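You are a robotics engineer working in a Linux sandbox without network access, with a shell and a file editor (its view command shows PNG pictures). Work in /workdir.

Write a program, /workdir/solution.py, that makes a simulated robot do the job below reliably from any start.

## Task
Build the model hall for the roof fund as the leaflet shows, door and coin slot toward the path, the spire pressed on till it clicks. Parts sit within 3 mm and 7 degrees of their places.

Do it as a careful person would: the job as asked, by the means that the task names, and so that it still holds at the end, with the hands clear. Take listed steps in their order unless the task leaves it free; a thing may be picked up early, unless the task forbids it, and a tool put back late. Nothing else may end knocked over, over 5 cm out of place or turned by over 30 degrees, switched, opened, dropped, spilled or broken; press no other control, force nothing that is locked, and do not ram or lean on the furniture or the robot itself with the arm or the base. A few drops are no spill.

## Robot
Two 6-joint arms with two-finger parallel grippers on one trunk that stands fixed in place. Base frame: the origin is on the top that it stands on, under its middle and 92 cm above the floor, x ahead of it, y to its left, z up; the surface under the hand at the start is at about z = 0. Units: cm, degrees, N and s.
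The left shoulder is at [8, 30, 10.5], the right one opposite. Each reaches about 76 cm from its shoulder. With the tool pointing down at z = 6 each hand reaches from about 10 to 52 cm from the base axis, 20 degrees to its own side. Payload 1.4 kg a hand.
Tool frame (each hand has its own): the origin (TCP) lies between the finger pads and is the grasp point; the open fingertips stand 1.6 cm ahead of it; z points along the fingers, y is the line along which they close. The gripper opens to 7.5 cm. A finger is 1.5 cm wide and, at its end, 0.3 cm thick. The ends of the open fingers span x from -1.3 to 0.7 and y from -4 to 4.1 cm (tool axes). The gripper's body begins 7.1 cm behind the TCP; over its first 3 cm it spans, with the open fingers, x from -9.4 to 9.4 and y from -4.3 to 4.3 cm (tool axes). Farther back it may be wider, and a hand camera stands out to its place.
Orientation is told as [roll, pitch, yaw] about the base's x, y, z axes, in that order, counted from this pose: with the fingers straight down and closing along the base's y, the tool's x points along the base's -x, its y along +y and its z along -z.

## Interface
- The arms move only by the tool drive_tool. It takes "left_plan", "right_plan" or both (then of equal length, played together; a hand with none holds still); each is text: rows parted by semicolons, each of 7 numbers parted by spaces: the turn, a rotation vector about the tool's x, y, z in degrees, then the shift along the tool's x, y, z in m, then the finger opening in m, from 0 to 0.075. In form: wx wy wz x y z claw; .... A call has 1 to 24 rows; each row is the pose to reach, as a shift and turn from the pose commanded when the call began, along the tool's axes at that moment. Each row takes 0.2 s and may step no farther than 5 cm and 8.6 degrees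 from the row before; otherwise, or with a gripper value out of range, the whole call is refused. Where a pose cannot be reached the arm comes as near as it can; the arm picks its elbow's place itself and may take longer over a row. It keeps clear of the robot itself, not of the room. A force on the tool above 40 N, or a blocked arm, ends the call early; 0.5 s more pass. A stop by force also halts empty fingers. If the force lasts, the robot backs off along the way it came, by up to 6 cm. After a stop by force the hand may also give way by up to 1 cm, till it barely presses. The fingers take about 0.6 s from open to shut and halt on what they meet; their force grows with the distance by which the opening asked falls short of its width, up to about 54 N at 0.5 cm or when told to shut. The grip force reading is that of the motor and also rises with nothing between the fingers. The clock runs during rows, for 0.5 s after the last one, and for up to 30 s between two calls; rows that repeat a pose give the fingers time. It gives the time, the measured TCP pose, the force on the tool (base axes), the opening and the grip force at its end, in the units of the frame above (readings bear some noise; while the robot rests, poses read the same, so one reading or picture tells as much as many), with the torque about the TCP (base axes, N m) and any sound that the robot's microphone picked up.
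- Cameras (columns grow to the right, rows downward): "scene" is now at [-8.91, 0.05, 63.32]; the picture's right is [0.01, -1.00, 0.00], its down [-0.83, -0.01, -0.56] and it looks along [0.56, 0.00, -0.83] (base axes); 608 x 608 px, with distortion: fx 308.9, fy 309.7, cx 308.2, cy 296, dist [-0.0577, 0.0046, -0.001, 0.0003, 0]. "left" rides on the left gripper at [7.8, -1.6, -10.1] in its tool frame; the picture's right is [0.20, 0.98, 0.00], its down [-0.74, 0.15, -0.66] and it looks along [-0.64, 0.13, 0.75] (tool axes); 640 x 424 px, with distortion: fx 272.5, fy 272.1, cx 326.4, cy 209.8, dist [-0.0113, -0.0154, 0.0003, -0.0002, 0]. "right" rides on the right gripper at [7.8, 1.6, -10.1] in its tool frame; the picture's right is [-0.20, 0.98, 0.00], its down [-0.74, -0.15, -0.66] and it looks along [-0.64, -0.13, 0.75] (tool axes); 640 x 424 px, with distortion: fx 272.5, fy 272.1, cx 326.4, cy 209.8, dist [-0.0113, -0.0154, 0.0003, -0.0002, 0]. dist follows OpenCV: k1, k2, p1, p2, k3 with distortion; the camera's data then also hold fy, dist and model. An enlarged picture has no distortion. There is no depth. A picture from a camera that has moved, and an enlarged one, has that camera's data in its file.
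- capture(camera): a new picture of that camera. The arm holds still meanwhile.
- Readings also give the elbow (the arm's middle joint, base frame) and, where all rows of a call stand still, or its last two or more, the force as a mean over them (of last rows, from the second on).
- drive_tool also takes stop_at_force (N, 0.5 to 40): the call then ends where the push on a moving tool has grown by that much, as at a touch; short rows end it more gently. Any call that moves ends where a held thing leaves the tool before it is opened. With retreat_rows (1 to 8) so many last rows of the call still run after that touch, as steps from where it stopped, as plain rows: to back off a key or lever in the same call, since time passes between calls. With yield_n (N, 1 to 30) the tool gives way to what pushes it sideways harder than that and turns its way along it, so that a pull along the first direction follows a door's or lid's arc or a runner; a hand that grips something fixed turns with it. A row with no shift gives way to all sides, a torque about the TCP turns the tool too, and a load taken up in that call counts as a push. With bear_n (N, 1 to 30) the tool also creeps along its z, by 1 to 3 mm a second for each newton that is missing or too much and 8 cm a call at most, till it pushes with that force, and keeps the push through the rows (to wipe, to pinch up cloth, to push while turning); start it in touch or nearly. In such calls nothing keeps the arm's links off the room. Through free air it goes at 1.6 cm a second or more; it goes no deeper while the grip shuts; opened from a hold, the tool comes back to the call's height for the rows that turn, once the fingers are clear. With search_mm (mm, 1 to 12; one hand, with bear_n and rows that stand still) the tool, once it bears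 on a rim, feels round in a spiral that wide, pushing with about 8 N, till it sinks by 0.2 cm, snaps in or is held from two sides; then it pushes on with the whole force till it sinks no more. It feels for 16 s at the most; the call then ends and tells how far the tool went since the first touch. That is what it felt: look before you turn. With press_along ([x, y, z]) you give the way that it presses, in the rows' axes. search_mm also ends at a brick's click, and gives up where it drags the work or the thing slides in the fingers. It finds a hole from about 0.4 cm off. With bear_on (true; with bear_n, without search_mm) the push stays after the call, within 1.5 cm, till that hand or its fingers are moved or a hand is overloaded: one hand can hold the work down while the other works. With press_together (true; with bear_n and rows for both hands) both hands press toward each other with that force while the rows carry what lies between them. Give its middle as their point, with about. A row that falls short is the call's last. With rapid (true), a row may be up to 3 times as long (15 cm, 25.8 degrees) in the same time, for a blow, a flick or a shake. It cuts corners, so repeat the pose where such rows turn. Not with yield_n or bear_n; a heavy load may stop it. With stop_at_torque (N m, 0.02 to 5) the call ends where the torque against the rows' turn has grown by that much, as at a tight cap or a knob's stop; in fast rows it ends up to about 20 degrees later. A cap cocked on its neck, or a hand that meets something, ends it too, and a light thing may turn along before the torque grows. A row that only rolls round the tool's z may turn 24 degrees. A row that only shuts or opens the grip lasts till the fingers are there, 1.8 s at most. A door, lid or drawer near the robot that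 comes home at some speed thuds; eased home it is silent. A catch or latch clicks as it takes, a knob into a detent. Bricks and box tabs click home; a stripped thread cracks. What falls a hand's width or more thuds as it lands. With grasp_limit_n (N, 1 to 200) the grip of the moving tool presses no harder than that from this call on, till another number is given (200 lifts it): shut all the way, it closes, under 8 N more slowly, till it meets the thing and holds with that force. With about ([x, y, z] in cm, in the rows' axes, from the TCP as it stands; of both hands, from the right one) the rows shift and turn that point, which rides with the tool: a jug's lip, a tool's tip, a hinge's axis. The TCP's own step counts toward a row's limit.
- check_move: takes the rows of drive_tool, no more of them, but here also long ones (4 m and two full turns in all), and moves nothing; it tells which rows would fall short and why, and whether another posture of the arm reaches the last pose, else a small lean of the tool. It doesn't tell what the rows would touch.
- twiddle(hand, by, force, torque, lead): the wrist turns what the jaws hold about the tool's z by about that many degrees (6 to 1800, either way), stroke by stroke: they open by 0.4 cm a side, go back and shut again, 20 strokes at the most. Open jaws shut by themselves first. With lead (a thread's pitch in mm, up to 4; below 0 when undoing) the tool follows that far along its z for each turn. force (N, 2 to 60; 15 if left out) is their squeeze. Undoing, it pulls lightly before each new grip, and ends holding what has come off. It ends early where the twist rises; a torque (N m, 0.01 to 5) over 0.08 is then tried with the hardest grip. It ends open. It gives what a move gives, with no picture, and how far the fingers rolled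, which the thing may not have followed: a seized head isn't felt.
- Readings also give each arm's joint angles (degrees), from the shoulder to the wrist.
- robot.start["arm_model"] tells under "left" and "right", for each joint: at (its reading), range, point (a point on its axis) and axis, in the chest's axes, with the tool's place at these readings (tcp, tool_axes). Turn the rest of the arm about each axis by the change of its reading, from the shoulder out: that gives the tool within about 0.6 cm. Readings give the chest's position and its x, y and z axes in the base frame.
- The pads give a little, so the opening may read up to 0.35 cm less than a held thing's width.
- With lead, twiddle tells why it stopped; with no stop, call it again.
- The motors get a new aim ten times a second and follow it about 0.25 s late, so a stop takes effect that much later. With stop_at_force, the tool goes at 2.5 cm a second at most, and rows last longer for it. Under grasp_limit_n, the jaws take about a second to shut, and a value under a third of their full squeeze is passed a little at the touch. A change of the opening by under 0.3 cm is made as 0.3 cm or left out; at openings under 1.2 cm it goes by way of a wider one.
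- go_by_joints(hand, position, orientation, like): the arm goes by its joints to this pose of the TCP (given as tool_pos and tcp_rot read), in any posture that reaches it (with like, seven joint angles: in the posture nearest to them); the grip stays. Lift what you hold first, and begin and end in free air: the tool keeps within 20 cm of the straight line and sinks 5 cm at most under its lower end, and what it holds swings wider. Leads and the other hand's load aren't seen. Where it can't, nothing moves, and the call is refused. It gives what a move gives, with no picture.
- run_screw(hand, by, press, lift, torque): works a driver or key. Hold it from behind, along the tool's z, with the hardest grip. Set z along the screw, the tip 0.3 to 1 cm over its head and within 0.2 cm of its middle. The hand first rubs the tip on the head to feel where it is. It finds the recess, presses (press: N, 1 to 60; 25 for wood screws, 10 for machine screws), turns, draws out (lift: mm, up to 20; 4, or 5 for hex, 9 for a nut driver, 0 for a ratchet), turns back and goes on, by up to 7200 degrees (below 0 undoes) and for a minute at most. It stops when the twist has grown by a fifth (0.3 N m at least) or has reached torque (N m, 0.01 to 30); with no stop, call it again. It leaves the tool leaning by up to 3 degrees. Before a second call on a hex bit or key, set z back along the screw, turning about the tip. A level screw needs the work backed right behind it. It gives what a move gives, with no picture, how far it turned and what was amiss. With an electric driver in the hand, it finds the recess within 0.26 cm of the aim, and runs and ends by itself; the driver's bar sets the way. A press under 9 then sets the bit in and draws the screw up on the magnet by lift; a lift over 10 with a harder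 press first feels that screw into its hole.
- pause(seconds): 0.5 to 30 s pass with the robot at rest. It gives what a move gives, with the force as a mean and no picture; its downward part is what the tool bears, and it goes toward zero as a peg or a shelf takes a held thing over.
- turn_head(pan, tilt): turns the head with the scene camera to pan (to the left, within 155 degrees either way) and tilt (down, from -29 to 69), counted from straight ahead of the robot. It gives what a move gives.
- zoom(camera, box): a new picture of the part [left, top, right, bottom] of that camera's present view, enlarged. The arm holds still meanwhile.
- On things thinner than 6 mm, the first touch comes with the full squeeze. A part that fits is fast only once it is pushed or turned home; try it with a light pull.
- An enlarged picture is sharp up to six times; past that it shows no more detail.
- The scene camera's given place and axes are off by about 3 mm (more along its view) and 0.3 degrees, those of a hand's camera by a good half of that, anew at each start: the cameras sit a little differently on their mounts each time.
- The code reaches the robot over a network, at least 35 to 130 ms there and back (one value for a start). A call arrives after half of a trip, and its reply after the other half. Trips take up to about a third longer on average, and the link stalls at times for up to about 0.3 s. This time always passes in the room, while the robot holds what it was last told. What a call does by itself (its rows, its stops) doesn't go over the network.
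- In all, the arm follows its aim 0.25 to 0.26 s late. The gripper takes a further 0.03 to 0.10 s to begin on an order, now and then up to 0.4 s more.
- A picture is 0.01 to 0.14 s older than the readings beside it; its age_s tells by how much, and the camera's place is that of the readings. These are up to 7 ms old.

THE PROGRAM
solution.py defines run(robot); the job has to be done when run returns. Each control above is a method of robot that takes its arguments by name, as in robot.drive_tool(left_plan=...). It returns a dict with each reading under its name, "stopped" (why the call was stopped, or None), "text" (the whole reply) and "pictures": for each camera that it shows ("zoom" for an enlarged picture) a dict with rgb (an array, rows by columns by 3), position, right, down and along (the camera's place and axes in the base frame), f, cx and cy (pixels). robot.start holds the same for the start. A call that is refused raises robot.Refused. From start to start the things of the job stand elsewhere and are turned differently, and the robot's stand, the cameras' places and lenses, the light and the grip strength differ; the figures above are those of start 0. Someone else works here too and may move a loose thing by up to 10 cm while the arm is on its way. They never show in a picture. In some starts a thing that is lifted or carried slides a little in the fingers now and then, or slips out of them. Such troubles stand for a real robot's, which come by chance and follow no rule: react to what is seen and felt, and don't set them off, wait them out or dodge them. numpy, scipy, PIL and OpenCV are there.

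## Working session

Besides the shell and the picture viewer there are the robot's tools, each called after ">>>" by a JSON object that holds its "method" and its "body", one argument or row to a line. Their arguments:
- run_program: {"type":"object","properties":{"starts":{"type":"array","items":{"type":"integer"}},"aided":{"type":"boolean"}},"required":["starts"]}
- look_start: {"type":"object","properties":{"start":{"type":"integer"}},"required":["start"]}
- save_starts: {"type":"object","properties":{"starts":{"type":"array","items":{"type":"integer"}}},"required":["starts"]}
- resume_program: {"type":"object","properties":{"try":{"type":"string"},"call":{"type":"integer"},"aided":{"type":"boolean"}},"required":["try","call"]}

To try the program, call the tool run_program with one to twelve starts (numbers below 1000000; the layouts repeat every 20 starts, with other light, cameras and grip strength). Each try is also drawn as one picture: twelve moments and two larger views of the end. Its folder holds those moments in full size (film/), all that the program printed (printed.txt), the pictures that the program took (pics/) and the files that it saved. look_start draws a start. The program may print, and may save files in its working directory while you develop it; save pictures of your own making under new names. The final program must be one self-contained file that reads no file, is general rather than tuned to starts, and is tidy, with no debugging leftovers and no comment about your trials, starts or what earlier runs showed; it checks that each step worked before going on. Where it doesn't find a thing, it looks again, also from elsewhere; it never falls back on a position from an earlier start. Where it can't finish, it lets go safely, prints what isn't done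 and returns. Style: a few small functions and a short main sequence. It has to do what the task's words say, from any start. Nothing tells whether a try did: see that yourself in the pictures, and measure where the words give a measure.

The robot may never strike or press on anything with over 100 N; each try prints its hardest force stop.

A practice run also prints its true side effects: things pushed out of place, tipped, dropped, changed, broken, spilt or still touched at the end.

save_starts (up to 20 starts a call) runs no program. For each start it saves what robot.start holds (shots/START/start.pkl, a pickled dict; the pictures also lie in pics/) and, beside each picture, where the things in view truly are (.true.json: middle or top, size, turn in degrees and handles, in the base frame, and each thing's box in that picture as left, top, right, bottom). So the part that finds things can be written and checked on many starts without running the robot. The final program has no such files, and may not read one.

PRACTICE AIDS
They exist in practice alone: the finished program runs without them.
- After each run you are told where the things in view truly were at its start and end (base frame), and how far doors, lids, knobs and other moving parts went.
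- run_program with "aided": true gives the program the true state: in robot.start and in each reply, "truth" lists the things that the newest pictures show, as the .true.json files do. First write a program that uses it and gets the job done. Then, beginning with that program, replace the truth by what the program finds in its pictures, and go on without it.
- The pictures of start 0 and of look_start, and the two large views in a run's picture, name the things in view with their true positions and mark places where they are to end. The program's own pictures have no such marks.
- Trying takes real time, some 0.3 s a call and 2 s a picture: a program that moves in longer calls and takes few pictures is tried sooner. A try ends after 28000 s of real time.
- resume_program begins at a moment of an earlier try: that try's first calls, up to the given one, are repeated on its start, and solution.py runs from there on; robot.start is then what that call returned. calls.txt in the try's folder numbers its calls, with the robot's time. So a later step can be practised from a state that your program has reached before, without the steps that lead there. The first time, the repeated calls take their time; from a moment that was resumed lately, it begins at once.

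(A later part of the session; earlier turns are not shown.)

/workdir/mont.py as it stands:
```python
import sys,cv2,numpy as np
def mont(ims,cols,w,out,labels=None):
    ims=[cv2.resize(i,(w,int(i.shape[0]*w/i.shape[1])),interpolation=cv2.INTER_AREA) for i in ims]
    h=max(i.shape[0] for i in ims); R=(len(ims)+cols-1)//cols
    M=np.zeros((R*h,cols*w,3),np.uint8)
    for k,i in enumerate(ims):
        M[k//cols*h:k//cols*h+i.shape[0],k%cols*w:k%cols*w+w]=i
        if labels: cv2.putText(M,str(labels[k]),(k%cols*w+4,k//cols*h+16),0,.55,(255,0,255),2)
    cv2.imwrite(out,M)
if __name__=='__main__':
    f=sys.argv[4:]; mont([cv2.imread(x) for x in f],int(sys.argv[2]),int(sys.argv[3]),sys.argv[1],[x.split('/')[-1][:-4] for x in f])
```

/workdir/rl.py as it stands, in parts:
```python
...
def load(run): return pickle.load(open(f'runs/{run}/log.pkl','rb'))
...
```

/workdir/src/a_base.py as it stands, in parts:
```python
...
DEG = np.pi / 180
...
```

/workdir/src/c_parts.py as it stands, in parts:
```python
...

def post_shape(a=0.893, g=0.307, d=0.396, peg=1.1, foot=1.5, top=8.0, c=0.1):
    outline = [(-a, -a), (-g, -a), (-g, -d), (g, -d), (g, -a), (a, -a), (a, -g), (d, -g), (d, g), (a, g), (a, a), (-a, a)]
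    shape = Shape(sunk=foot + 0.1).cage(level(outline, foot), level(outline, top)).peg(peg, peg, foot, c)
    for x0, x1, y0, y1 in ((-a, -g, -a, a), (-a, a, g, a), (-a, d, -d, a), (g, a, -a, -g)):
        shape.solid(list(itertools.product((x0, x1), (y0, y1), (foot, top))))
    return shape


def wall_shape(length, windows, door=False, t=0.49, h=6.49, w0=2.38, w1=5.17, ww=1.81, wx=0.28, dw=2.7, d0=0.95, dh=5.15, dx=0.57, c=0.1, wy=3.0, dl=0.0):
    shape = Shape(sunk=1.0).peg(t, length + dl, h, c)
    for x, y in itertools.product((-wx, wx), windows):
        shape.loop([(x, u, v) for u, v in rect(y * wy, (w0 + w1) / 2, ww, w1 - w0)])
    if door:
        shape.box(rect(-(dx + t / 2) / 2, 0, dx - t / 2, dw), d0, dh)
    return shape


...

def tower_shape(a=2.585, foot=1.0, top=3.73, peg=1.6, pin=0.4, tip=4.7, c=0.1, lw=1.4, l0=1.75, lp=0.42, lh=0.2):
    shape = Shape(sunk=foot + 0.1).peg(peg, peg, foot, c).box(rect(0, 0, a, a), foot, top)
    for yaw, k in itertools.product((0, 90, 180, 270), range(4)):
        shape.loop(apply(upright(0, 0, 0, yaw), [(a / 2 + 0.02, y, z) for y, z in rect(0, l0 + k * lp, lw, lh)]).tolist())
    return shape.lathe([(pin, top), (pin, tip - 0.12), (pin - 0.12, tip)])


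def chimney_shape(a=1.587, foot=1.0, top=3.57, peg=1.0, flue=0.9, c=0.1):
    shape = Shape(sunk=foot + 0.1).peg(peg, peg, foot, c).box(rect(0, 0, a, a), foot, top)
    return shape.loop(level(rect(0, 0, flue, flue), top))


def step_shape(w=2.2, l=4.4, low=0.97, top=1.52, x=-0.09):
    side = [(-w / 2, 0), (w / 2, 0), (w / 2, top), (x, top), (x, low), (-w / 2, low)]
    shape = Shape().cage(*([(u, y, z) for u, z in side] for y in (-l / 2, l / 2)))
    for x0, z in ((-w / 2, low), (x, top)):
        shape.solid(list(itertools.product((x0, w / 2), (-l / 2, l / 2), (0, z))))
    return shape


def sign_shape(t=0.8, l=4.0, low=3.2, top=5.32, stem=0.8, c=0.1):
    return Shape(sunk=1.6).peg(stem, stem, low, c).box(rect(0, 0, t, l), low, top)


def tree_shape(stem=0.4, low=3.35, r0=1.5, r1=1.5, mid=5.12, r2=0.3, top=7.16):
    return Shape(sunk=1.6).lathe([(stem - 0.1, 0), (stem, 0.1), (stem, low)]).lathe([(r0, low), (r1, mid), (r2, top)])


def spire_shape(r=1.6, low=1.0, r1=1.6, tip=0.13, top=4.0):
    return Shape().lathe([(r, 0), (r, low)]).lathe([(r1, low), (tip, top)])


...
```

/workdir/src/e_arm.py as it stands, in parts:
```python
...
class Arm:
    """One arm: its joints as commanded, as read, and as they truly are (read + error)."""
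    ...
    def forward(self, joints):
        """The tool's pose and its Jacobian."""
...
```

```bash
cd /workdir && cat src/f_find.py src/g_site.py src/h_work.py devlog.py exp7.py tplan.py
```

```text
# ---------------------------------------------------------------- finding parts in the head camera

# hue (degrees), its tolerance, and the ranges of saturation and of brightness against the table's white
COLOURS = {"lawn": (110, 25, (0.25, 1), (0.3, 2)), "leaf": (125, 35, (0.2, 1), (0.08, 0.6)),
           "teal": (172, 20, (0.25, 1), (0.15, 2)), "red": (2, 12, (0.42, 1), (0.2, 2)),
           "orange": (17, 8, (0.58, 1), (0.3, 2)), "yellow": (48, 9, (0.6, 1), (0.45, 2)),
           "slate": (222, 40, (0.06, 0.5), (0.18, 0.7)), "white": (0, 180, (0, 0.22), (0.6, 3)),
           "grey": (0, 180, (0, 0.22), (0.3, 0.95)), "blue": (218, 15, (0.55, 1), (0.15, 2)),
           "wood": (33, 10, (0.3, 0.68), (0.5, 2))}


def table_white(view):
    pixels = view.rgb.reshape(-1, 3).astype(float)
    low, high = pixels.min(1), pixels.max(1)
    return np.median(pixels[(low > 0.7 * high) & (high > np.percentile(high, 60)) & (high < 250)], axis=0)


def colour_mask(view, white, name):
    balanced = cv2.GaussianBlur(view.rgb / white, (0, 0), 0.8).astype(np.float32)
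    hue, saturation, value = np.moveaxis(cv2.cvtColor(balanced, cv2.COLOR_RGB2HSV), 2, 0)
    middle, tolerance, (low, high), (dark, bright) = COLOURS[name]
    return ((np.abs((hue - middle + 180) % 360 - 180) <= tolerance) & (saturation >= low) & (saturation <= high)
            & (value >= dark) & (value <= bright)).astype(np.float32)


def outline_mask(view, point_sets):
    mask = np.zeros(view.size[::-1], np.uint8)
    for points in point_sets:
        cv2.fillConvexPoly(mask, cv2.convexHull(np.round(view.project(points)).astype(np.int32)), 1)
    return mask


def silhouette(view, thing):
    return outline_mask(view, [apply(thing.pose, corners) for corners in thing.shape.corners
                               if corners[:, 2].max() > thing.shape.sunk])


def on_plane(view, pixel, z):
    ray = view.ray(pixel)
    return view.pose[:3, 3] + ray * (z - view.pose[2, 3]) / ray[2]


def colour_spots(mask, size, count):
    """The pixels about which most of a patch of that size has the colour, and least of its surroundings."""
    blur = lambda width: cv2.blur(cv2.blur(mask, (int(width) | 1,) * 2), (int(width) | 1,) * 2)
    density, spots = blur(0.6 * size) - 0.7 * blur(2.4 * size), []
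    while len(spots) < count and density.max() > 0.1:
        row, column = np.unravel_index(density.argmax(), density.shape)
        spots.append(np.array([column, row], float))
        cv2.circle(density, (int(column), int(row)), int(size * 0.6), 0, -1)
    return spots


def candidates(view, maps, colour, kind, ground, others, count):
    """Standing poses of that kind of part that the view supports, as (score, thing), the best first."""
    shape, period = KINDS[kind].shape, KINDS[kind].period
    extent = np.ptp(np.vstack(shape.corners), axis=0)
    scale = view.f / norm(on_plane(view, view.size / 2, ground) - view.pose[:3, 3])
    size, results = scale * np.sqrt(extent[1] * max(extent[0], 0.7 * extent[2])), []
    for spot in colour_spots(colour, size, count):
        x, y, _ = on_plane(view, spot, ground + 0.6 * extent[2])
        middle, guesses = np.array([x, y, ground + extent[2] / 2]), []
        for yaw in np.arange(0, period, 600 / max(extent[1] * scale, 40)):
            thing = Thing(kind, shape, upright(x, y, ground, yaw))
            points, directions = edge_points(view, [thing], [], spacing=max(3, size / 12))
            if len(points) > 12:
                shift, score = best_shift(view, maps, points, directions, int(size * 0.35) + 4)
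                thing.pose[:2, 3] = on_plane(view, view.project(middle) + shift, middle[2])[:2]
                guesses.append((score, thing))
        for _, thing in sorted(guesses, key=lambda guess: -guess[0])[:4]:
            thing.pose = fit([view], [thing], others, thing.pose, KINDS[kind].standing, (4, 2))[0] @ thing.pose
            filled = colour[silhouette(view, thing) > 0].sum() / (silhouette(view, thing).sum() + 1)
            results.append((agreement([view], [thing], others) * min(1, filled / 0.5), thing))
    return sorted(results, key=lambda result: -result[0])


def board_outline(view, white, plate):
    """The corners of the wooden board that the plate lies on."""
    lawn = cv2.dilate(silhouette(view, plate), np.ones((7, 7), np.uint8))
    wood = cv2.morphologyEx(colour_mask(view, white, "wood").astype(np.uint8), cv2.MORPH_OPEN, np.ones((3, 3), np.uint8))
    labels = cv2.connectedComponents(wood | lawn)[1]
    pixels = np.argwhere(labels == np.median(labels[lawn > 0]))[:, ::-1]
    rim = [on_plane(view, pixel, plate.pose[2, 3])[:2] for pixel in cv2.convexHull(pixels.astype(np.int32))[:, 0]]
    return cv2.boxPoints(cv2.minAreaRect(np.float32(rim))).astype(float)


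def stitch(tiles):
    """One picture from enlarged ones that share their camera."""
    f = min(tile["f"] for tile in tiles)
    spans = np.array([(np.array([[0, 0], tile["rgb"].shape[1::-1]]) - (tile["cx"], tile["cy"])) * f / tile["f"] for tile in tiles])
    centre, size = -spans.min((0, 1)), np.ptp(spans, axis=(0, 1)).astype(int)
    rgb = np.zeros((size[1], size[0], 3), np.uint8)
    for tile, span in zip(tiles, spans):
        scale = f / tile["f"]
        matrix = np.c_[scale * np.eye(2), span[0] + centre + (scale - 1) / 2]
        cv2.warpAffine(np.ascontiguousarray(tile["rgb"]), matrix, tuple(map(int, size)), rgb, cv2.INTER_LINEAR, cv2.BORDER_TRANSPARENT)
    return dict(tiles[0], rgb=rgb, f=f, cx=centre[0], cy=centre[1])


def door_shows(view, blue, wall):
    """How much of the wall's door is blue in the view."""
    door = apply(wall.pose, [(-0.4, y, z) for y in (-0.7, 0.7) for z in (2, 3, 4)])
    return read_pixels(blue, view.project(door)).mean() * (1 - hidden(door - 0.3 * wall.pose[:3, 0], view.pose[:3, 3], [wall]).mean())


def find_parts(view, white, board, ground, kinds, known):
    """Finds one standing part for each of the kinds, among things that are known already."""
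    maps, found = edge_maps(view, 1.5), []
    free = outline_mask(view, [level(board, ground) + level(0.9 * board + 0.1 * board.mean(0), ground + 4)])
    for thing in known:
        free &= 1 - silhouette(view, thing)
    for kind in kinds:
        colour = colour_mask(view, white, KINDS[kind].colour) * free
        results = candidates(view, maps, colour, kind, ground, known + found, 6)
        if kind == "door wall":
            blue = colour_mask(view, white, "blue")
            results.sort(key=lambda result: -result[0] * (1 + door_shows(view, blue, result[1])))
        LOG.append(("find", kind, [(s, t.pose) for s, t in results[:5]])) #dev
        if results and results[0][0] > 0.45:
            found.append(results[0][1])
            free &= 1 - cv2.dilate(silhouette(view, found[-1]), np.ones((5, 5), np.uint8))
    return found


# ---------------------------------------------------------------- the work place

def raised(pose, height):
    return frame((0, 0, height)) @ pose


def hand_points(arm, opening):
    """Points on the fingers, the gripper's body, the wrist and the camera, in the tool's frame."""
    points = []
    for z in np.linspace(1.7, -6.8, 18):
        far, near, thick = (np.interp(z, FINGER[:, 0], column) for column in FINGER.T[1:])
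        points += [(x, side * (opening / 2 + y), z) for x in np.linspace(far, near, 6) for side in (-1, 1) for y in (0, thick)]
    points += itertools.product(np.linspace(-9.3, 1.8, 8), np.linspace(-5.5, 5.5, 9), (-6.8, -10))
    points += [point for z in (-13, -16, -20) for point in level(circle(-3.5, 0, 4.5, 12), z)]
    points += [arm.mount[:3, 3] + corner for corner in itertools.product((-1.4, 0, 1.4), repeat=3)]
    return np.vstack([points, np.linspace(arm.mount[:3, 3], (3, 0, -13), 6)])


class Site:
    """The arms, the board, and every part as it was last seen."""

    def __init__(self, robot):
        self.robot, self.arms = robot, [Arm(robot, side) for side in ("left", "right")]
        self.plate, self.loose, self.built = None, [], []
        self.board, self.ground = None, 0.0

    @property
    def standing(self):
        return [thing for thing in self.built + self.loose if not thing.held]

    def gaps(self, points, things):
        """How far the points are from each thing, from the board, from what is round it and from the leaflet."""
        gaps = []
        for thing in things:
            local = apply(inv(thing.pose), points)
            gaps.append(min((local @ planes[:, :3].T + planes[:, 3]).max(1).min() for planes in thing.shape.solids))
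        outward = unit(self.board + np.roll(self.board, 1, axis=0) - 2 * self.board.mean(0))
        beyond = points[:, :2] @ outward.T - (self.board * outward).sum(1)
        height, (near, *sides, far) = points[:, 2] - self.ground, outward[:, 0].argsort()
        return np.array(gaps + [height.min(), np.maximum(2 - beyond[:, sides].max(1), height - 9).min(),
                                np.maximum(-beyond[:, far], height - 30).min()])

    def swing(self, arm, joints, opening=None):
        """Takes the hand up by the shoulder, over everything, and down to these readings."""
        points, start_error = hand_points(arm, max(arm.width, opening or 0)), arm.error
        if arm.part:
            points = np.vstack([points, apply(arm.hold, np.vstack(arm.part.shape.corners))])
        arm.recall(joints)
        for lift in np.arange(0, 50, 4) * DEG:
            over = np.linspace(arm.joints + start_error, joints + arm.error, 24) - SHOULDER * lift
            if all(self.gaps(apply(arm.forward(one)[0], points), self.standing).min() > 2.5 for one in over):
                break
        up, across = arm.joints - SHOULDER * (lift + PLAY[1]), joints - SHOULDER * (lift + PLAY[1])
        if not (arm.drive([up, up]) and arm.drive([across, across, joints - SAG, joints - SAG], opening)):
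            raise Trouble("the arm was stopped on its way: " + arm.reply["stopped"])

    def park(self, arm):
        if norm(arm.joints - PARKED) > 10 * DEG:
            self.swing(arm, PARKED)
            arm.anchor(PARKED)

    def look(self, arm, doubt=1.0, about=None, span=None):
        """A picture of the hand camera, if wanted enlarged about a point, which tells where the hand truly is."""
        if about is None:
            view = View(self.robot.capture(camera=arm.side)["pictures"][arm.side])
        else:
            view = View(self.robot.start["pictures"][arm.side])
            view.pose = arm.pose @ arm.mount
            half = view.size / 2 * min(view.f * span / norm(about - view.pose[:3, 3]) / view.size[1], 1)
            middle = np.clip(view.project(about), half, view.size - half)
            box = [int(value) for value in np.r_[middle - half, middle + half]]
            view = View(self.robot.zoom(camera=arm.side, box=box)["pictures"]["zoom"])
        view.pose = arm.pose @ arm.mount
        found = register(view, self.standing, self.in_view(arm), doubt)
        if found is not None and found > 0.5:
            arm.learn(view.pose)
        LOG.append(("look", arm.side, view, [copy_of(t, t.pose) for t in self.in_view(arm)], found or 0, arm.joints, arm.error)) #dev
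        view.pose = arm.pose @ arm.mount
        return view

    def in_view(self, arm):
        """All that the hand camera may show, with the hand and what it holds at their present places."""
        hand = Thing("hand", finger_shape(arm.width, 0.15), arm.pose)
        hand.held = True
        if arm.part:
            arm.part.pose = arm.pose @ arm.hold
        return self.built + self.loose + [hand]

    def refit(self, arm, view, thing, spread, reaches=(8, 4, 2), about=None):
        """Moves one thing to where the view shows it; gives the share of its edges that were found."""
        motion, found = fit([view], [thing], self.in_view(arm), thing.pose if about is None else about, spread, reaches)
        if found > 0.4:
            thing.pose = motion @ thing.pose
            if thing is arm.part:
                arm.hold = inv(arm.pose) @ thing.pose
        LOG.append(("refit", thing.kind, thing.pose, found, offset(inv(motion) @ thing.pose, thing.pose))) #dev
        return found

    def survey(self):
        """An enlarged head camera view of the whole board, and the table's white."""
        wide = View(self.robot.capture(camera="scene")["pictures"]["scene"])
        white = table_white(wide)
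        if self.plate is None:
            results = candidates(wide, edge_maps(wide, 1.3), colour_mask(wide, white, "lawn"), "plate", 2.0, [], 3)
            if not results or results[0][0] < 0.5:
                raise Trouble("the base plate was not found")
            self.board = board_outline(wide, white, results[0][1])
        pixels = wide.project(level(self.board, self.ground) + level(self.board, self.ground + 6))
        low, high = np.clip(pixels.min(0), 0, None), np.minimum(pixels.max(0), wide.size)
        side = int(max(high[1] - low[1], (high[0] - low[0]) / 3) + 8)
        corners = np.clip([(x, (low[1] + high[1] - side) / 2) for x in np.linspace(low[0], high[0] - side, 3)], 0, wide.size - side)
        view = View(stitch([self.robot.zoom(camera="scene", box=[x, y, x + side, y + side])["pictures"]["zoom"]
                            for x, y in corners.astype(int).tolist()]))
        if self.plate is None:
            self.plate = plate = results[0][1]
            plate.pose = fit([view], [plate], [], plate.pose, [1, 1, 1, 1e-4, 1e-4, 5 * DEG], (10, 5, 2))[0] @ plate.pose
            self.built, self.ground = [plate], plate.pose[2, 3]
        register(view, [self.plate], self.built, 0.5)
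        return view, white


# ---------------------------------------------------------------- choosing the hand and the grasp

def grasp_frame(turn, lean, pad):
    axes = tool_turn(turn, lean)
    return frame(pad - 0.7 * axes[:, 2], axes)


def clear_height(part, grasp):
    """How far the hand has to rise to get its fingertips off the part."""
    return np.vstack(part.shape.corners)[:, 2].max() - apply(grasp, (0, 0, 1.7))[2] + 0.6


def stance_cost(site, arm, pose, rise, opening, things):
    """How awkward it is to have the hand at this pose and rise from it; infinite where it can't be done."""
    postures = [arm.posture(raised(pose, height)) for height in (0, rise)]
    margin = min(-1 if joints is None else arm.margin(joints) for joints in postures)
    if margin < 4:
        return np.inf
    points = apply(pose, hand_points(arm, opening))
    gaps = site.gaps(np.vstack([points + (0, 0, height) for height in np.linspace(0, rise, 4)]), things)
    if gaps.min() < 0.05:
        return np.inf
    return np.exp(-gaps / 0.6).sum() + 2 / margin + norm(pose[:2, 3] - arm.pivots[0, :2]) / 60


def best_plan(site, parts, seats, entry):
    """The best way to take one of the parts to one of the seats: (part, arm, grasp, width, seat's number), or None."""
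    picks, best, least = [], None, np.inf
    for part, arm, lean in itertools.product(parts, site.arms, range(-24, 41, 4)):
        for turn, width, pad in KINDS[part.kind].grips:
            picks.append((((lean - 12) / 25) ** 2, part, arm, grasp_frame(turn, lean, pad), width))
    for cost, part, arm, grasp, width in sorted(picks, key=lambda pick: pick[0]):
        rise, others = clear_height(part, grasp), [thing for thing in site.standing if thing is not part]
        if cost + 1.2 > least:
            break
        cost += stance_cost(site, arm, part.pose @ grasp, max(rise, part.shape.sunk + 1), width + 1.6, site.standing)
        for number, seat in enumerate(seats):
            if cost + 0.6 < least:
                total = cost + stance_cost(site, arm, seat @ grasp, max(rise, entry + 1), width + 1, others)
                if total < least:
                    best, least = (part, arm, grasp, width, number), total
    LOG.append(("plan", least, best and (best[0].kind, best[1].side) + best[2:])) #dev
    return best


# ---------------------------------------------------------------- picking

KIT = ["roof", "long wall", "door wall"] + ["short wall"] * 2 + ["post"] * 4 + ["tower", "step", "chimney", "spire", "tree", "sign"]
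IN_FINGERS = np.array([0.4, 0.1, 0.4, 0.7 * DEG, 5 * DEG, 0.7 * DEG])


def find_loose(site):
    """Finds the parts that are not built in yet, with the arms out of the way."""
    for arm in site.arms:
        site.park(arm)
    view, white = site.survey()
    kinds = list(KIT)
    for thing in site.built[1:]:
        kinds.remove(thing.kind)
    site.loose = find_parts(view, white, site.board, site.ground, kinds, site.built)
    LOG.append(("survey", view, [copy_of(t, t.pose) for t in site.standing])) #dev


def shoulder_turn(arm, drop):
    """The turn of the shoulder that lowers the hand by drop."""
    return -drop / arm.forward(arm.joints)[1][2, 1]


def spot(site, arm, part, doubt=1.0):
    view = site.look(arm, doubt)
    if site.refit(arm, view, part, KINDS[part.kind].standing) < 0.5:
        raise Trouble(f"the {part.kind} is not where it was")


def pick(site, arm, part, grasp, width):
    rise = clear_height(part, grasp)
    above = arm.posture(raised(part.pose @ grasp, rise))
    arm.recall(above)
    site.swing(arm, above - arm.error - SHOULDER * 4 * DEG, min(width + 1.6, 7.5))
    spot(site, arm, part, doubt=7)
    arm.glide(raised(part.pose @ grasp, rise), pace=0.8)
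    spot(site, arm, part)
    arm.glide(raised(part.pose @ grasp, 0.6))
    for _ in range(3):
        goal = arm.reach(part.pose @ grasp)
        arm.settle(goal - SHOULDER * shoulder_turn(arm, 0.6), size=1.5)
        arm.dip(goal[1])
        spot(site, arm, part)
        LOG.append(("grasp miss", offset(arm.pose, part.pose @ grasp))) #dev
        if norm(offset(arm.pose, part.pose @ grasp)[:3]) < 0.2:
            break
    arm.grip(0)
    if not width - 0.45 < arm.width < width + 0.45:
        raise Trouble(f"the fingers did not close on the {part.kind}")
    view = site.look(arm)
    site.refit(arm, view, part, [0.3, 0.3, 0.03, 2 * DEG, 2 * DEG, 6 * DEG])
    arm.part, arm.hold, part.held = part, inv(arm.pose) @ part.pose, True
    arm.glide(raised(arm.pose, part.shape.sunk + 1), pace=0.25)


import pickle, time, traceback
def dump():
    plain = lambda v: {"view": {k: x for k, x in v.__dict__.items() if k != "image"}} if isinstance(v, View) else {"thing": (v.kind, v.pose, v.held, 2 * np.abs(v.shape.corners[0][:, 1]).min() + 0.3)} if isinstance(v, Thing) else [plain(x) for x in v] if isinstance(v, (list, tuple)) else v
    pickle.dump(plain(LOG), open("log.pkl", "wb"))

def run(robot):
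    site = Site(robot)
    todo = {0.4: ("roof", "post"), 10.4: ("spire", "step"), 6.0: ("door wall", "short wall"), 2.7: ("tower", "chimney"), 1.1: ("sign", "tree")}[robot.start["head pan, tilt"][0]]
    try:
        for arm in site.arms:
            arm.anchor(arm.joints - SHOULDER * 20 * DEG); arm.anchor(PARKED)
        robot.turn_head(pan=0, tilt=55)
        find_loose(site)
        robot.turn_head(pan=0, tilt=50)
        wide = View(robot.capture(camera="scene")["pictures"]["scene"])
        for kind in todo:
            parts = [p for p in site.loose if p.kind == kind]
            part, arm, grasp, width, _ = best_plan(site, parts[:1], [parts[0].pose], 1.5)
            for other in site.arms:
                if other is not arm: site.park(other)
            pick(site, arm, part, grasp, width)
            back = arm.joints.copy()
            v = site.look(arm); f = site.refit(arm, v, part, IN_FINGERS, about=arm.pose)
            site.look(arm, 0.5, apply(part.pose, (0, 0, 1.5)), 8)
            arm.drive([back - SHOULDER * 25 * DEG])
            arm.drive([np.radians([55, -30, 120, 10, 90, 0])])
            for q in ([70,-15,130,-45,60,70],[70,-15,130,-45,60,-20],[65,-10,125,-80,25,0]):
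                q = np.radians(q)
                if not arm.drive([q] * 3): print(arm.reply["stopped"])
                P = apply(arm.pose @ arm.hold, (0, 0, 2.5)); c = wide.project(P); h = wide.f * (11 if kind == "roof" else 7.5 if "wall" in kind else 6) / norm(P - wide.pose[:3, 3])
                LOG.append(("show", kind, View(robot.zoom(camera="scene", box=[int(x) for x in np.clip(np.r_[c - h, c + h], 0, 608)])["pictures"]["zoom"]), arm.pose @ arm.hold))
            arm.drive([np.radians([55, -30, 120, 10, 90, 0])]); arm.drive([back - SHOULDER * 25 * DEG, back, back])
            arm.glide(raised(arm.pose, -part.shape.sunk - 0.8)); arm.grip(width + 1.6); arm.part = None; part.held = False
            arm.glide(raised(arm.pose, 3))
    except Exception:
        print(traceback.format_exc()[-300:])
    dump()
from dev import *
def layout(off):
    class R: start=pickle.load(open('shots/0/start.pkl','rb'))
    S=Site(R); S.ground=2; S.board=np.array([[19.2,36.6],[19.2,-25.9],[53,-25.9],[53,36.6]])+off
    mk=lambda k,x,y:Thing(k,KINDS[k].shape,upright(x+off[0],y+off[1],2))
    S.plate=mk('plate',29.3,5.2); S.built=[S.plate]
    S.loose=[mk(*a) for a in [('post',23.8,-9.8),('post',23.8,-15.3),('post',29.3,-9.8),('post',29.3,-15.3),('door wall',23.8,25.2),('long wall',29.8,25.2),('short wall',35.8,21.2),('short wall',35.8,30.7),('roof',44.3,-15.3),('tower',45.8,31.2),('chimney',45.8,19.2),('step',45.8,11.2),('sign',23.8,-21.8),('tree',30.3,-21.8),('spire',45.8,25.2)]]
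    return S
steps=[('post',6.1,-5.5,.5,180,1.5),('post',6.1,5.5,.5,-90,1.5),('post',-1.1,-5.5,.5,90,1.5),('post',-1.1,5.5,.5,0,1.5),('short wall',2.5,5.5,2,90,6.5),('short wall',2.5,-5.5,2,90,6.5),('long wall',6.1,0,2,0,6.5),('door wall',-1.1,0,2,0,6.5),
('step',-3.05,0,1.5,0,.5),('roof',2.5,0,7.7,0,.9),('chimney',5.1,-5.2,11.7,0,1.2),('tower',2.5,0,12.9,0,1.2),('spire',2.5,0,16.6,0,1),('tree',-5.6,6.6,.5,0,1.5),('sign',-5.6,-6.6,.5,0,1.5)]
if __name__=='__main__':
  for off in eval(sys.argv[1]):
    S=layout(np.array(off)); print(off)
    for k,x,y,z,yaw,e in steps:
        t=time.time(); per=KINDS[k].period; seats=[S.plate.pose@upright(x,y,z,yaw+a) for a in range(0,360,max(per,30))]
        W=best_plan(S,[p for p in S.loose if p.kind==k],seats,e)
        if not W: print('  ',k,'NONE'); p=[p for p in S.loose if p.kind==k][0]; n=0
        else:
            p,a,g,w,n=W; c=LOG[-1][1]; ang=lambda P:(np.arctan2(-P[0,1],P[1,1])/DEG).round()
            print('   %-10s %d ways %.2f %s lean %.0f yaw %.0f->%.0f'%(k,len(W),c,a.side,np.arcsin(-g[2,0])/DEG,ang(p.pose@g),ang(seats[n]@g)),(a.posture(p.pose@g)/DEG).round()[3:],(a.posture(seats[n]@g)/DEG).round()[3:],'%.1fs'%(time.time()-t))
        S.loose.remove(p); p.pose=seats[n]; S.built.append(p)
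```

View /workdir/start0/pics/000_scene.png

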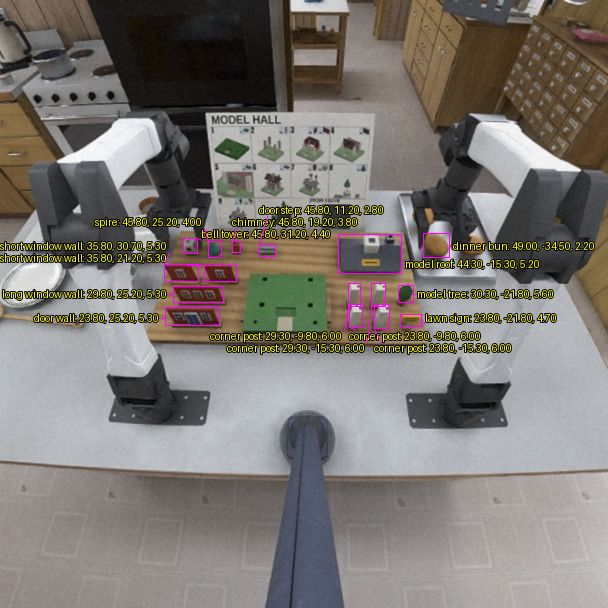

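```bash
cd /workdir && cat dev.py rl.py && ls runs runs/010_start0 && ls runs/003_start6/pics | head -30 && cat shots/0/pics/000_scene.true.json | head -c 3000
```

```text
import glob,pickle,sys,json,time
exec(''.join(open(f).read() for f in sorted(glob.glob('/workdir/src/[a-h]_*.py'))))
from mont import mont
np.set_printoptions(precision=3,suppress=True,linewidth=200)
def overlay(view,things,others=(),z=1,solids=()):
    im=cv2.resize(view.rgb[...,::-1],None,fx=z,fy=z,interpolation=cv2.INTER_CUBIC)
    P,D=edge_points(view,things,others,spacing=5/z)
    for u in view.project(P): cv2.circle(im,tuple(np.round(((u+.5)*z-.5)*16).astype(int)),12,(255,0,255),-1,cv2.LINE_AA,4)
    for t in solids:
        for c in t.shape.corners:
            u=(view.project(apply(t.pose,c))+.5)*z-.5
            cv2.polylines(im,[cv2.convexHull(np.clip(u,-3000,3000).astype(np.int32))],True,(0,255,255),1,cv2.LINE_AA)
    return im
def read_pose(r,h): return frame(r[h+'_tool_pos'],Rotation.from_euler('xyz',r[h+'_tcp_rot'],degrees=True).as_matrix()@np.diag([-1.,1,-1]))
def fmt(d): return np.r_[d[:3],d[3:]/DEG].round(2)
from dev import *
def unplain(v):
    if isinstance(v,dict) and 'view' in v:
        w=View.__new__(View); w.__dict__.update(v['view']); w.image=cv2.GaussianBlur(w.rgb.astype(np.float32),(0,0),.8); w.image*=130/w.image.mean(); return w
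    if isinstance(v,dict) and 'thing' in v:
        k,p,h=v['thing'][:3]; t=Thing(k,KINDS[k].shape if k in KINDS else finger_shape(v['thing'][3] if len(v['thing'])>3 else 0,.15),p); t.held=h; return t
    return [unplain(x) for x in v] if isinstance(v,list) else v
def load(run): return pickle.load(open(f'runs/{run}/log.pkl','rb'))
def show(L,a=0,b=None):
    for i,e in list(enumerate(L))[a:b]:
        k=e[0]
        if k=='drive': print(i,'drive',e[1][0],len(e[2]),'q',(e[3]/DEG).round(1),'q-c',((e[3]-e[2][-1])/DEG).round(2),'w',e[4],'F',e[5],e[6] or '')
        elif k=='look': print(i,'look f=%d found %.2f'%(e[2]['view']['f'],e[4]),'err',(e[6]/DEG).round(2))
        elif k=='refit': print(i,'  refit',e[1],'%.2f'%e[3],fmt(e[4]))
        elif k=='plan': print(i,'PLAN',round(e[1],2),e[2] and (e[2][:2],'lean %.0f'%(np.arcsin(-e[2][2][2,0])/DEG)))
        elif k in('find','survey','show'): pass
        else: print(i,k,*[fmt(x) if isinstance(x,np.ndarray) and x.shape==(6,) else np.round(x,3) if not isinstance(x,str) else x for x in e[1:]])
def ov(L,i,z=1):
    e=unplain(L[i]); v,T=(e[2],e[3]) if e[0]=='look' else (e[1],e[2])
    return overlay(v,[t for t in T if t.kind!='hand'],T,z)
def sheet(L,idx,cols=3,w=640,raw=False,out='pics/m.png'): mont([unplain(L[i][2]).rgb[...,::-1].copy() if raw else ov(L,i) for i in idx],cols,w,out,idx)
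if __name__=='__main__': show(load(sys.argv[1]),*map(int,sys.argv[2:]))
runs:
002_start1
003_start6
004_start6
005_start0
006_start7
007_start0
008_start1
008_start11
008_start4
008_start9
009_start0
010_start0
010_start2
010_start6
010_start7
010_start8

runs/010_start0:
calls.txt
film
film.png
log.pkl
pics
printed.txt
solution.py
000_left.json
000_left.png
000_right.json
000_right.png
000_scene.json
000_scene.png
002_scene.json
002_scene.png
003_zoom.json
003_zoom.png
004_zoom.json
004_zoom.png
005_zoom.json
005_zoom.png
006_zoom.json
006_zoom.png
007_zoom.json
007_zoom.png
008_zoom.json
008_zoom.png
009_zoom.json
009_zoom.png
010_zoom.json
010_zoom.png
011_zoom.json
011_zoom.png
012_zoom.json
012_zoom.png
013_zoom.json
013_zoom.png
{"time_s": 0.0, "things": [{"name": "corner post", "centre": [23.8, -9.8, 6.0], "size": [1.8, 1.8, 8.0], "yaw": -90.0, "tilt": 0, "foot_top_z": [2.0, 10.0], "box": [349, 304, 362, 327]}, {"name": "corner post", "centre": [23.8, -15.3, 6.0], "size": [1.8, 1.8, 8.0], "yaw": -90.0, "tilt": 0, "foot_top_z": [2.0, 10.0], "box": [374, 304, 389, 328]}, {"name": "corner post", "centre": [29.3, -9.8, 6.0], "size": [1.8, 1.8, 8.0], "yaw": -90.0, "tilt": 0, "foot_top_z": [2.0, 10.0], "box": [348, 283, 360, 306]}, {"name": "corner post", "centre": [29.3, -15.3, 6.0], "size": [1.8, 1.8, 8.0], "yaw": -90.0, "tilt": 0, "foot_top_z": [2.0, 10.0], "box": [371, 283, 385, 306]}, {"name": "door wall", "centre": [23.8, 25.2, 5.3], "size": [10.1, 0.8, 6.5], "yaw": -90.0, "tilt": 3, "foot_top_z": [2.0, 8.5], "box": [165, 307, 219, 325]}, {"name": "long window wall", "centre": [29.8, 25.2, 5.3], "size": [10.1, 0.5, 6.5], "yaw": -90.0, "tilt": 0, "foot_top_z": [2.0, 8.5], "box": [173, 286, 223, 302]}, {"name": "short window wall", "centre": [35.8, 21.2, 5.3], "size":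 [6.3, 0.5, 6.5], "yaw": -90.0, "tilt": 0, "foot_top_z": [2.0, 8.5], "box": [204, 265, 236, 281]}, {"name": "short window wall", "centre": [35.8, 30.7, 5.3], "size": [6.3, 0.5, 6.5], "yaw": -90.0, "tilt": 0, "foot_top_z": [2.0, 8.5], "box": [164, 264, 198, 281]}, {"name": "model roof", "centre": [44.3, -15.3, 5.2], "size": [15.0, 11.2, 6.4], "yaw": -90.0, "tilt": 0, "foot_top_z": [2.0, 8.4], "box": [338, 234, 401, 273]}, {"name": "bell tower", "centre": [45.8, 31.2, 4.4], "size": [2.6, 2.6, 4.7], "yaw": -90.0, "tilt": 0, "foot_top_z": [2.0, 6.7], "box": [183, 238, 197, 253]}, {"name": "chimney", "centre": [45.8, 19.2, 3.8], "size": [1.6, 1.6, 3.6], "yaw": -90.0, "tilt": 0, "foot_top_z": [2.0, 5.6], "box": [232, 241, 240, 252]}, {"name": "door step", "centre": [45.8, 11.2, 2.8], "size": [4.4, 2.2, 1.6], "yaw": -90.0, "tilt": 0, "foot_top_z": [2.0, 3.6], "box": [259, 245, 275, 256]}, {"name": "lawn sign", "centre": [23.8, -21.8, 4.7], "size": [4.0, 0.8, 5.3], "yaw": -90.0, "tilt": 0, "foot_top_z": [2.0, 7.3], "box": [400, 314, 421, 326]}, {"name": "model tree", "centre": [30.3, -21.8, 5.6], "size": [3.0, 3.0, 7.1], "yaw": -90.0, "tilt": 0, "foot_top_z": [2.0, 9.1], "box": [398, 285, 413, 302]}, {"name": "spire", "centre": [45.8, 25.2, 4.0], "size": [3.2, 3.2, 4.0], "yaw": -90.0, "tilt": 0, "foot_top_z": [2.0, 6.0], "box": [208, 241, 221, 257]}, {"name": "dinner bun", "centre": [49.0, -34.5, 2.2], "corners": [[45.6, -36.3, 2.2], [51.2, -37.4, 1.3], [51.9, -31.8, 2.5], [46.5, -31.8, 2.7]], "top_z": 4.4, "box": [423, 233, 449, 257]}]}
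```

```bash
cd /workdir && python3 - <<'E'
import re
s=open('src/c_parts.py').read()
s=s.replace("peg=1.1, foot=1.5, top=8.0, c=0.1)","peg=1.08, foot=1.4, top=8.0, c=0.12)")
s=s.replace("t=0.49, h=6.49, w0=2.38, w1=5.17, ww=1.81, wx=0.28, dw=2.7, d0=0.95, dh=5.15, dx=0.57, c=0.1,","t=0.49, h=6.49, w0=2.38, w1=5.17, ww=1.81, wx=0.28, dw=2.8, d0=1.0, dh=5.04, dx=0.525, c=0.1,")
s=s.replace("a=2.585, foot=1.0, top=3.73, peg=1.6, pin=0.4, tip=4.7, c=0.1, lw=1.4, l0=1.75, lp=0.42, lh=0.2","a=2.59, foot=1.0, top=3.8, peg=1.6, pin=0.4, tip=4.77, c=0.12, lw=1.41, l0=1.81, lp=0.4, lh=0.21")
s=s.replace("a=1.587, foot=1.0, top=3.57, peg=1.0, flue=0.9, c=0.1","a=1.59, foot=1.0, top=3.6, peg=1.0, flue=0.92, c=0.12")
s=s.replace("w=2.2, l=4.4,","w=2.2, l=4.42,")
s=s.replace("t=0.8, l=4.0, low=3.2, top=5.32, stem=0.8, c=0.1","t=0.78, l=4.0, low=3.18, top=5.4, stem=0.8, c=0.12")
s=s.replace("low=3.35, r0=1.5, r1=1.5, mid=5.12","low=3.3, r0=1.5, r1=1.52, mid=5.13")
s=s.replace("low=1.0, r1=1.6, tip=0.13","low=1.02, r1=1.6, tip=0.16")
open('src/c_parts.py','w').write(s)
E
cat > fitk.py <<'E'
from rl import *
import re
class R: start=pickle.load(open('shots/0/start.pkl','rb'))
A={s:Arm(R,s) for s in('left','right')}
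X=[];Y=[]
for run in ['009_start0']+['010_start%d'%k for k in(0,2,6,7,8)]:
    L=load(run)
    for e in L:
        if e[0]=='drive':
            if e[6]: break
            if len(e)<8: continue
            t=e[7]; m=re.search(e[1]+r'_torque: \[(.*?)\]',t)
            if not m: print(t); raise SystemExit
            w=np.r_[e[5],np.array(eval(m.group(1)))*100]
            J=A[e[1]].forward(e[3])[1]
            X.append((e[3]-e[2][-1])/DEG);Y.append(J.T@w)
X=np.array(X);Y=np.array(Y);print(len(X))
for k in range(6):
    p=np.polyfit(X[:,k],Y[:,k],1);print(k,p,(Y[:,k]-np.polyval(p,X[:,k])).std(),X[:,k].std())
print(t)
E
python3 fitk.py; python3 tplan.py "[(0,0),(0,-10),(-5,10)]"
```

```text
178
0 [118.491   8.875] 35.78909374624214 0.30715247697077164
1 [36.795 12.491] 84.21009993840214 0.6208885279991805
2 [146.454  10.572] 68.3894417462297 0.8601915148081156
3 [-36.218  34.193] 69.26727034083879 1.139665940903352
4 [-7.577 -3.169] 27.806586602835285 0.6061763566821207
5 [4.595 1.572] 13.355517536538626 0.6679435143023862
t: 114.3
left_tool_pos: [34.53, 43.21, 31.13]
left_tcp_rot: [0.0, -49.4, 24.7]
left_contact_force: [0.7, -0.3, 0.4]
left_torque: [-0.04, 0.05, -0.02]
left_width: 7.5
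left_grip_force: 0.1
left_joint angles: [-24.9, -15.1, 0.0, 84.8, 60.8, 89.9, -0.1]
left_elbow: [1.6, 28.0, 36.01]
right_tool_pos: [30.16, -21.0, 10.86]
right_tcp_rot: [-6.4, -12.4, 96.8]
right_contact_force: [-1.5, -1.2, -2.1]
right_torque: [0.01, -0.04, 0.05]
right_width: 4.58
right_grip_force: 0.1
right_joint angles: [23.2, -9.3, 0.0, 116.1, 63.4, 80.0, -72.0]
right_elbow: [3.9, -30.9, 36.6]
right joints allow a turn about the tool's z of: [210.0, -40.0]
chest position: [-0.0, -0.01, 10.51]
chest axes: [[1.0, 0.0, 0.0], [0.0, 1.0, 0.0], [0.0, 0.0, 1.0]]
head pan, tilt: [0.1, 50.1]
(0, 0)
   post NONE
   post       5 ways 2.22 left lean 20 yaw -0->-90 [ 71. 108.  60.] [ 59.  73. -58.] 1.9s
   post       5 ways 1.58 right lean 16 yaw -0->90 [ 56. 100.  39.] [ 58.  80. -36.] 0.7s
   post       5 ways 1.85 right lean 20 yaw 90->90 [ 57.  73. -59.] [ 61.  80. -28.] 0.6s
   short wall 5 ways 2.03 left lean 16 yaw -90->-0 [ 63.  75. -74.] [ 58. 100.  36.] 0.9s
   short wall 5 ways 2.33 left lean 20 yaw 90->-0 [ 68. 110.  92.] [ 62. 106.  50.] 0.5s
   long wall  5 ways 1.85 left lean 20 yaw -90->-90 [ 64.  70. -82.] [ 61.  74. -50.] 0.4s
   door wall  5 ways 1.70 left lean 16 yaw -90->-90 [ 68.  74. -76.] [ 61.  79. -41.] 0.3s
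   step NONE
   roof       5 ways 2.38 right lean 24 yaw 90->90 [ 65.  67. -72.] [ 70.  75. -36.] 0.6s
   chimney    5 ways 2.77 left lean 24 yaw -0->-90 [39. 97. 15.] [ 74.  73. -44.] 1.2s
   tower      5 ways 2.83 left lean 28 yaw -0->-0 [31. 89. -2.] [ 69. 111.  45.] 1.1s
   spire      5 ways 3.62 left lean 28 yaw -0->-60 [28. 94.  7.] [ 66.  82. -16.] 3.9s
   tree       5 ways 3.03 right lean -8 yaw 90->180 [ 66.  97. -58.] [  72.   98. -105.] 6.2s
   sign       5 ways 2.45 right lean -4 yaw -0->180 [66. 89. 19.] [  63.   94. -113.] 1.0s
(0, -10)
   post       5 ways 1.72 right lean 12 yaw -90->90 [ 69. 102. 100.] [ 64.  80. -55.] 1.9s
   post       5 ways 1.70 right lean 16 yaw 90->-0 [ 62.  76. -61.] [ 65. 102.  46.] 1.4s
   post       5 ways 1.36 right lean 16 yaw -0->90 [57. 94. 15.] [ 57.  78. -48.] 0.5s
   post       5 ways 1.56 right lean 16 yaw -0->-0 [52. 96. 23.] [ 62. 103.  54.] 0.4s
   short wall 5 ways 2.30 left lean 20 yaw -90->-0 [ 62.  71. -75.] [ 61. 105.  49.] 0.8s
   short wall 5 ways 2.60 right lean 24 yaw 90->-0 [ 64.  76. -35.] [ 51. 105.  38.] 0.5s
   long wall  5 ways 2.27 left lean 24 yaw -90->-90 [ 55.  69. -62.] [ 60.  74. -40.] 0.5s
   door wall  5 ways 1.94 left lean 20 yaw -90->-90 [ 57.  74. -52.] [ 60.  79. -32.] 0.3s
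   step NONE
   roof       5 ways 2.02 right lean 20 yaw 90->90 [ 70.  70. -85.] [ 71.  75. -46.] 0.6s
   chimney    5 ways 3.19 right lean 32 yaw -0->-0 [ 64. 113.  44.] [ 59. 110.  36.] 1.2s
   tower      5 ways 3.09 left lean 28 yaw -0->-90 [32. 96. 12.] [ 71.  72. -37.] 1.1s
   spire      5 ways 3.98 left lean 36 yaw -0->-90 [ 20. 104.  20.] [ 66.  67. -37.] 4.8s
   tree       5 ways 2.43 right lean -0 yaw 90->180 [ 63.  90. -84.] [  67.   90. -113.] 6.2s
   sign       5 ways 2.49 right lean 12 yaw 90->90 [ 69.  78. -94.] [ 57.  82. -42.] 1.1s
(-5, 10)
   post       5 ways 1.83 left lean 8 yaw 180->-0 [  71.   82. -110.] [63. 95. 37.] 1.9s
   post       5 ways 1.62 left lean 12 yaw -0->-90 [ 63. 100.  57.] [ 64.  79. -67.] 1.3s
   post       5 ways 1.65 left lean 12 yaw -90->-0 [ 60.  86. -19.] [60. 99. 48.] 0.9s
   post       5 ways 1.59 left lean 12 yaw -0->-0 [ 68. 101.  61.] [60. 96. 27.] 0.4s
   short wall 5 ways 1.79 left lean 16 yaw 90->-0 [ 60. 105.  67.] [58. 97. 24.] 0.8s
   short wall 5 ways 1.92 left lean 16 yaw 90->-0 [ 66. 106.  88.] [ 59. 101.  44.] 0.5s
   long wall  5 ways 1.55 left lean 16 yaw 90->-90 [ 66. 106.  76.] [ 63.  76. -59.] 0.3s
   door wall  5 ways 3.39 left lean -16 yaw 90->90 [76. 79. 41.] [ 66.  75. 109.] 0.5s
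   step NONE
   roof       5 ways 1.99 left lean 20 yaw -90->-90 [ 68.  76. -43.] [ 73.  73. -56.] 0.5s
   chimney    5 ways 2.31 left lean 16 yaw -90->-0 [ 63.  74. -90.] [ 75. 100.  40.] 1.1s
   tower      5 ways 2.47 left lean 20 yaw 90->-0 [ 58. 109.  74.] [ 74. 102.  36.] 1.0s
   spire      5 ways 3.31 left lean 28 yaw -0->-0 [26. 85. -9.] [ 73. 108.  38.] 3.3s
   tree       5 ways 2.89 left lean 32 yaw -90->-0 [ 37.  76. -24.] [ 58. 113.  44.] 8.8s
   sign       5 ways 2.36 right lean -4 yaw -0->180 [65. 87. 45.] [  70.   94. -100.] 1.2s
```

```bash
cd /workdir && python3 mont.py pics/m.png 3 608 runs/003_start6/pics/01[0-4]_zoom.png runs/003_start6/pics/004_zoom.png 2>&1 | tail -2; ls runs/003_start6/pics | tr '\n' ' '
```

```text
000_left.json 000_left.png 000_right.json 000_right.png 000_scene.json 000_scene.png 002_scene.json 002_scene.png 003_zoom.json 003_zoom.png 004_zoom.json 004_zoom.png 005_zoom.json 005_zoom.png 006_zoom.json 006_zoom.png 007_zoom.json 007_zoom.png 008_zoom.json 008_zoom.png 009_zoom.json 009_zoom.png 010_zoom.json 010_zoom.png 011_zoom.json 011_zoom.png 012_zoom.json 012_zoom.png 013_zoom.json 013_zoom.png 014_zoom.json 014_zoom.png 
```

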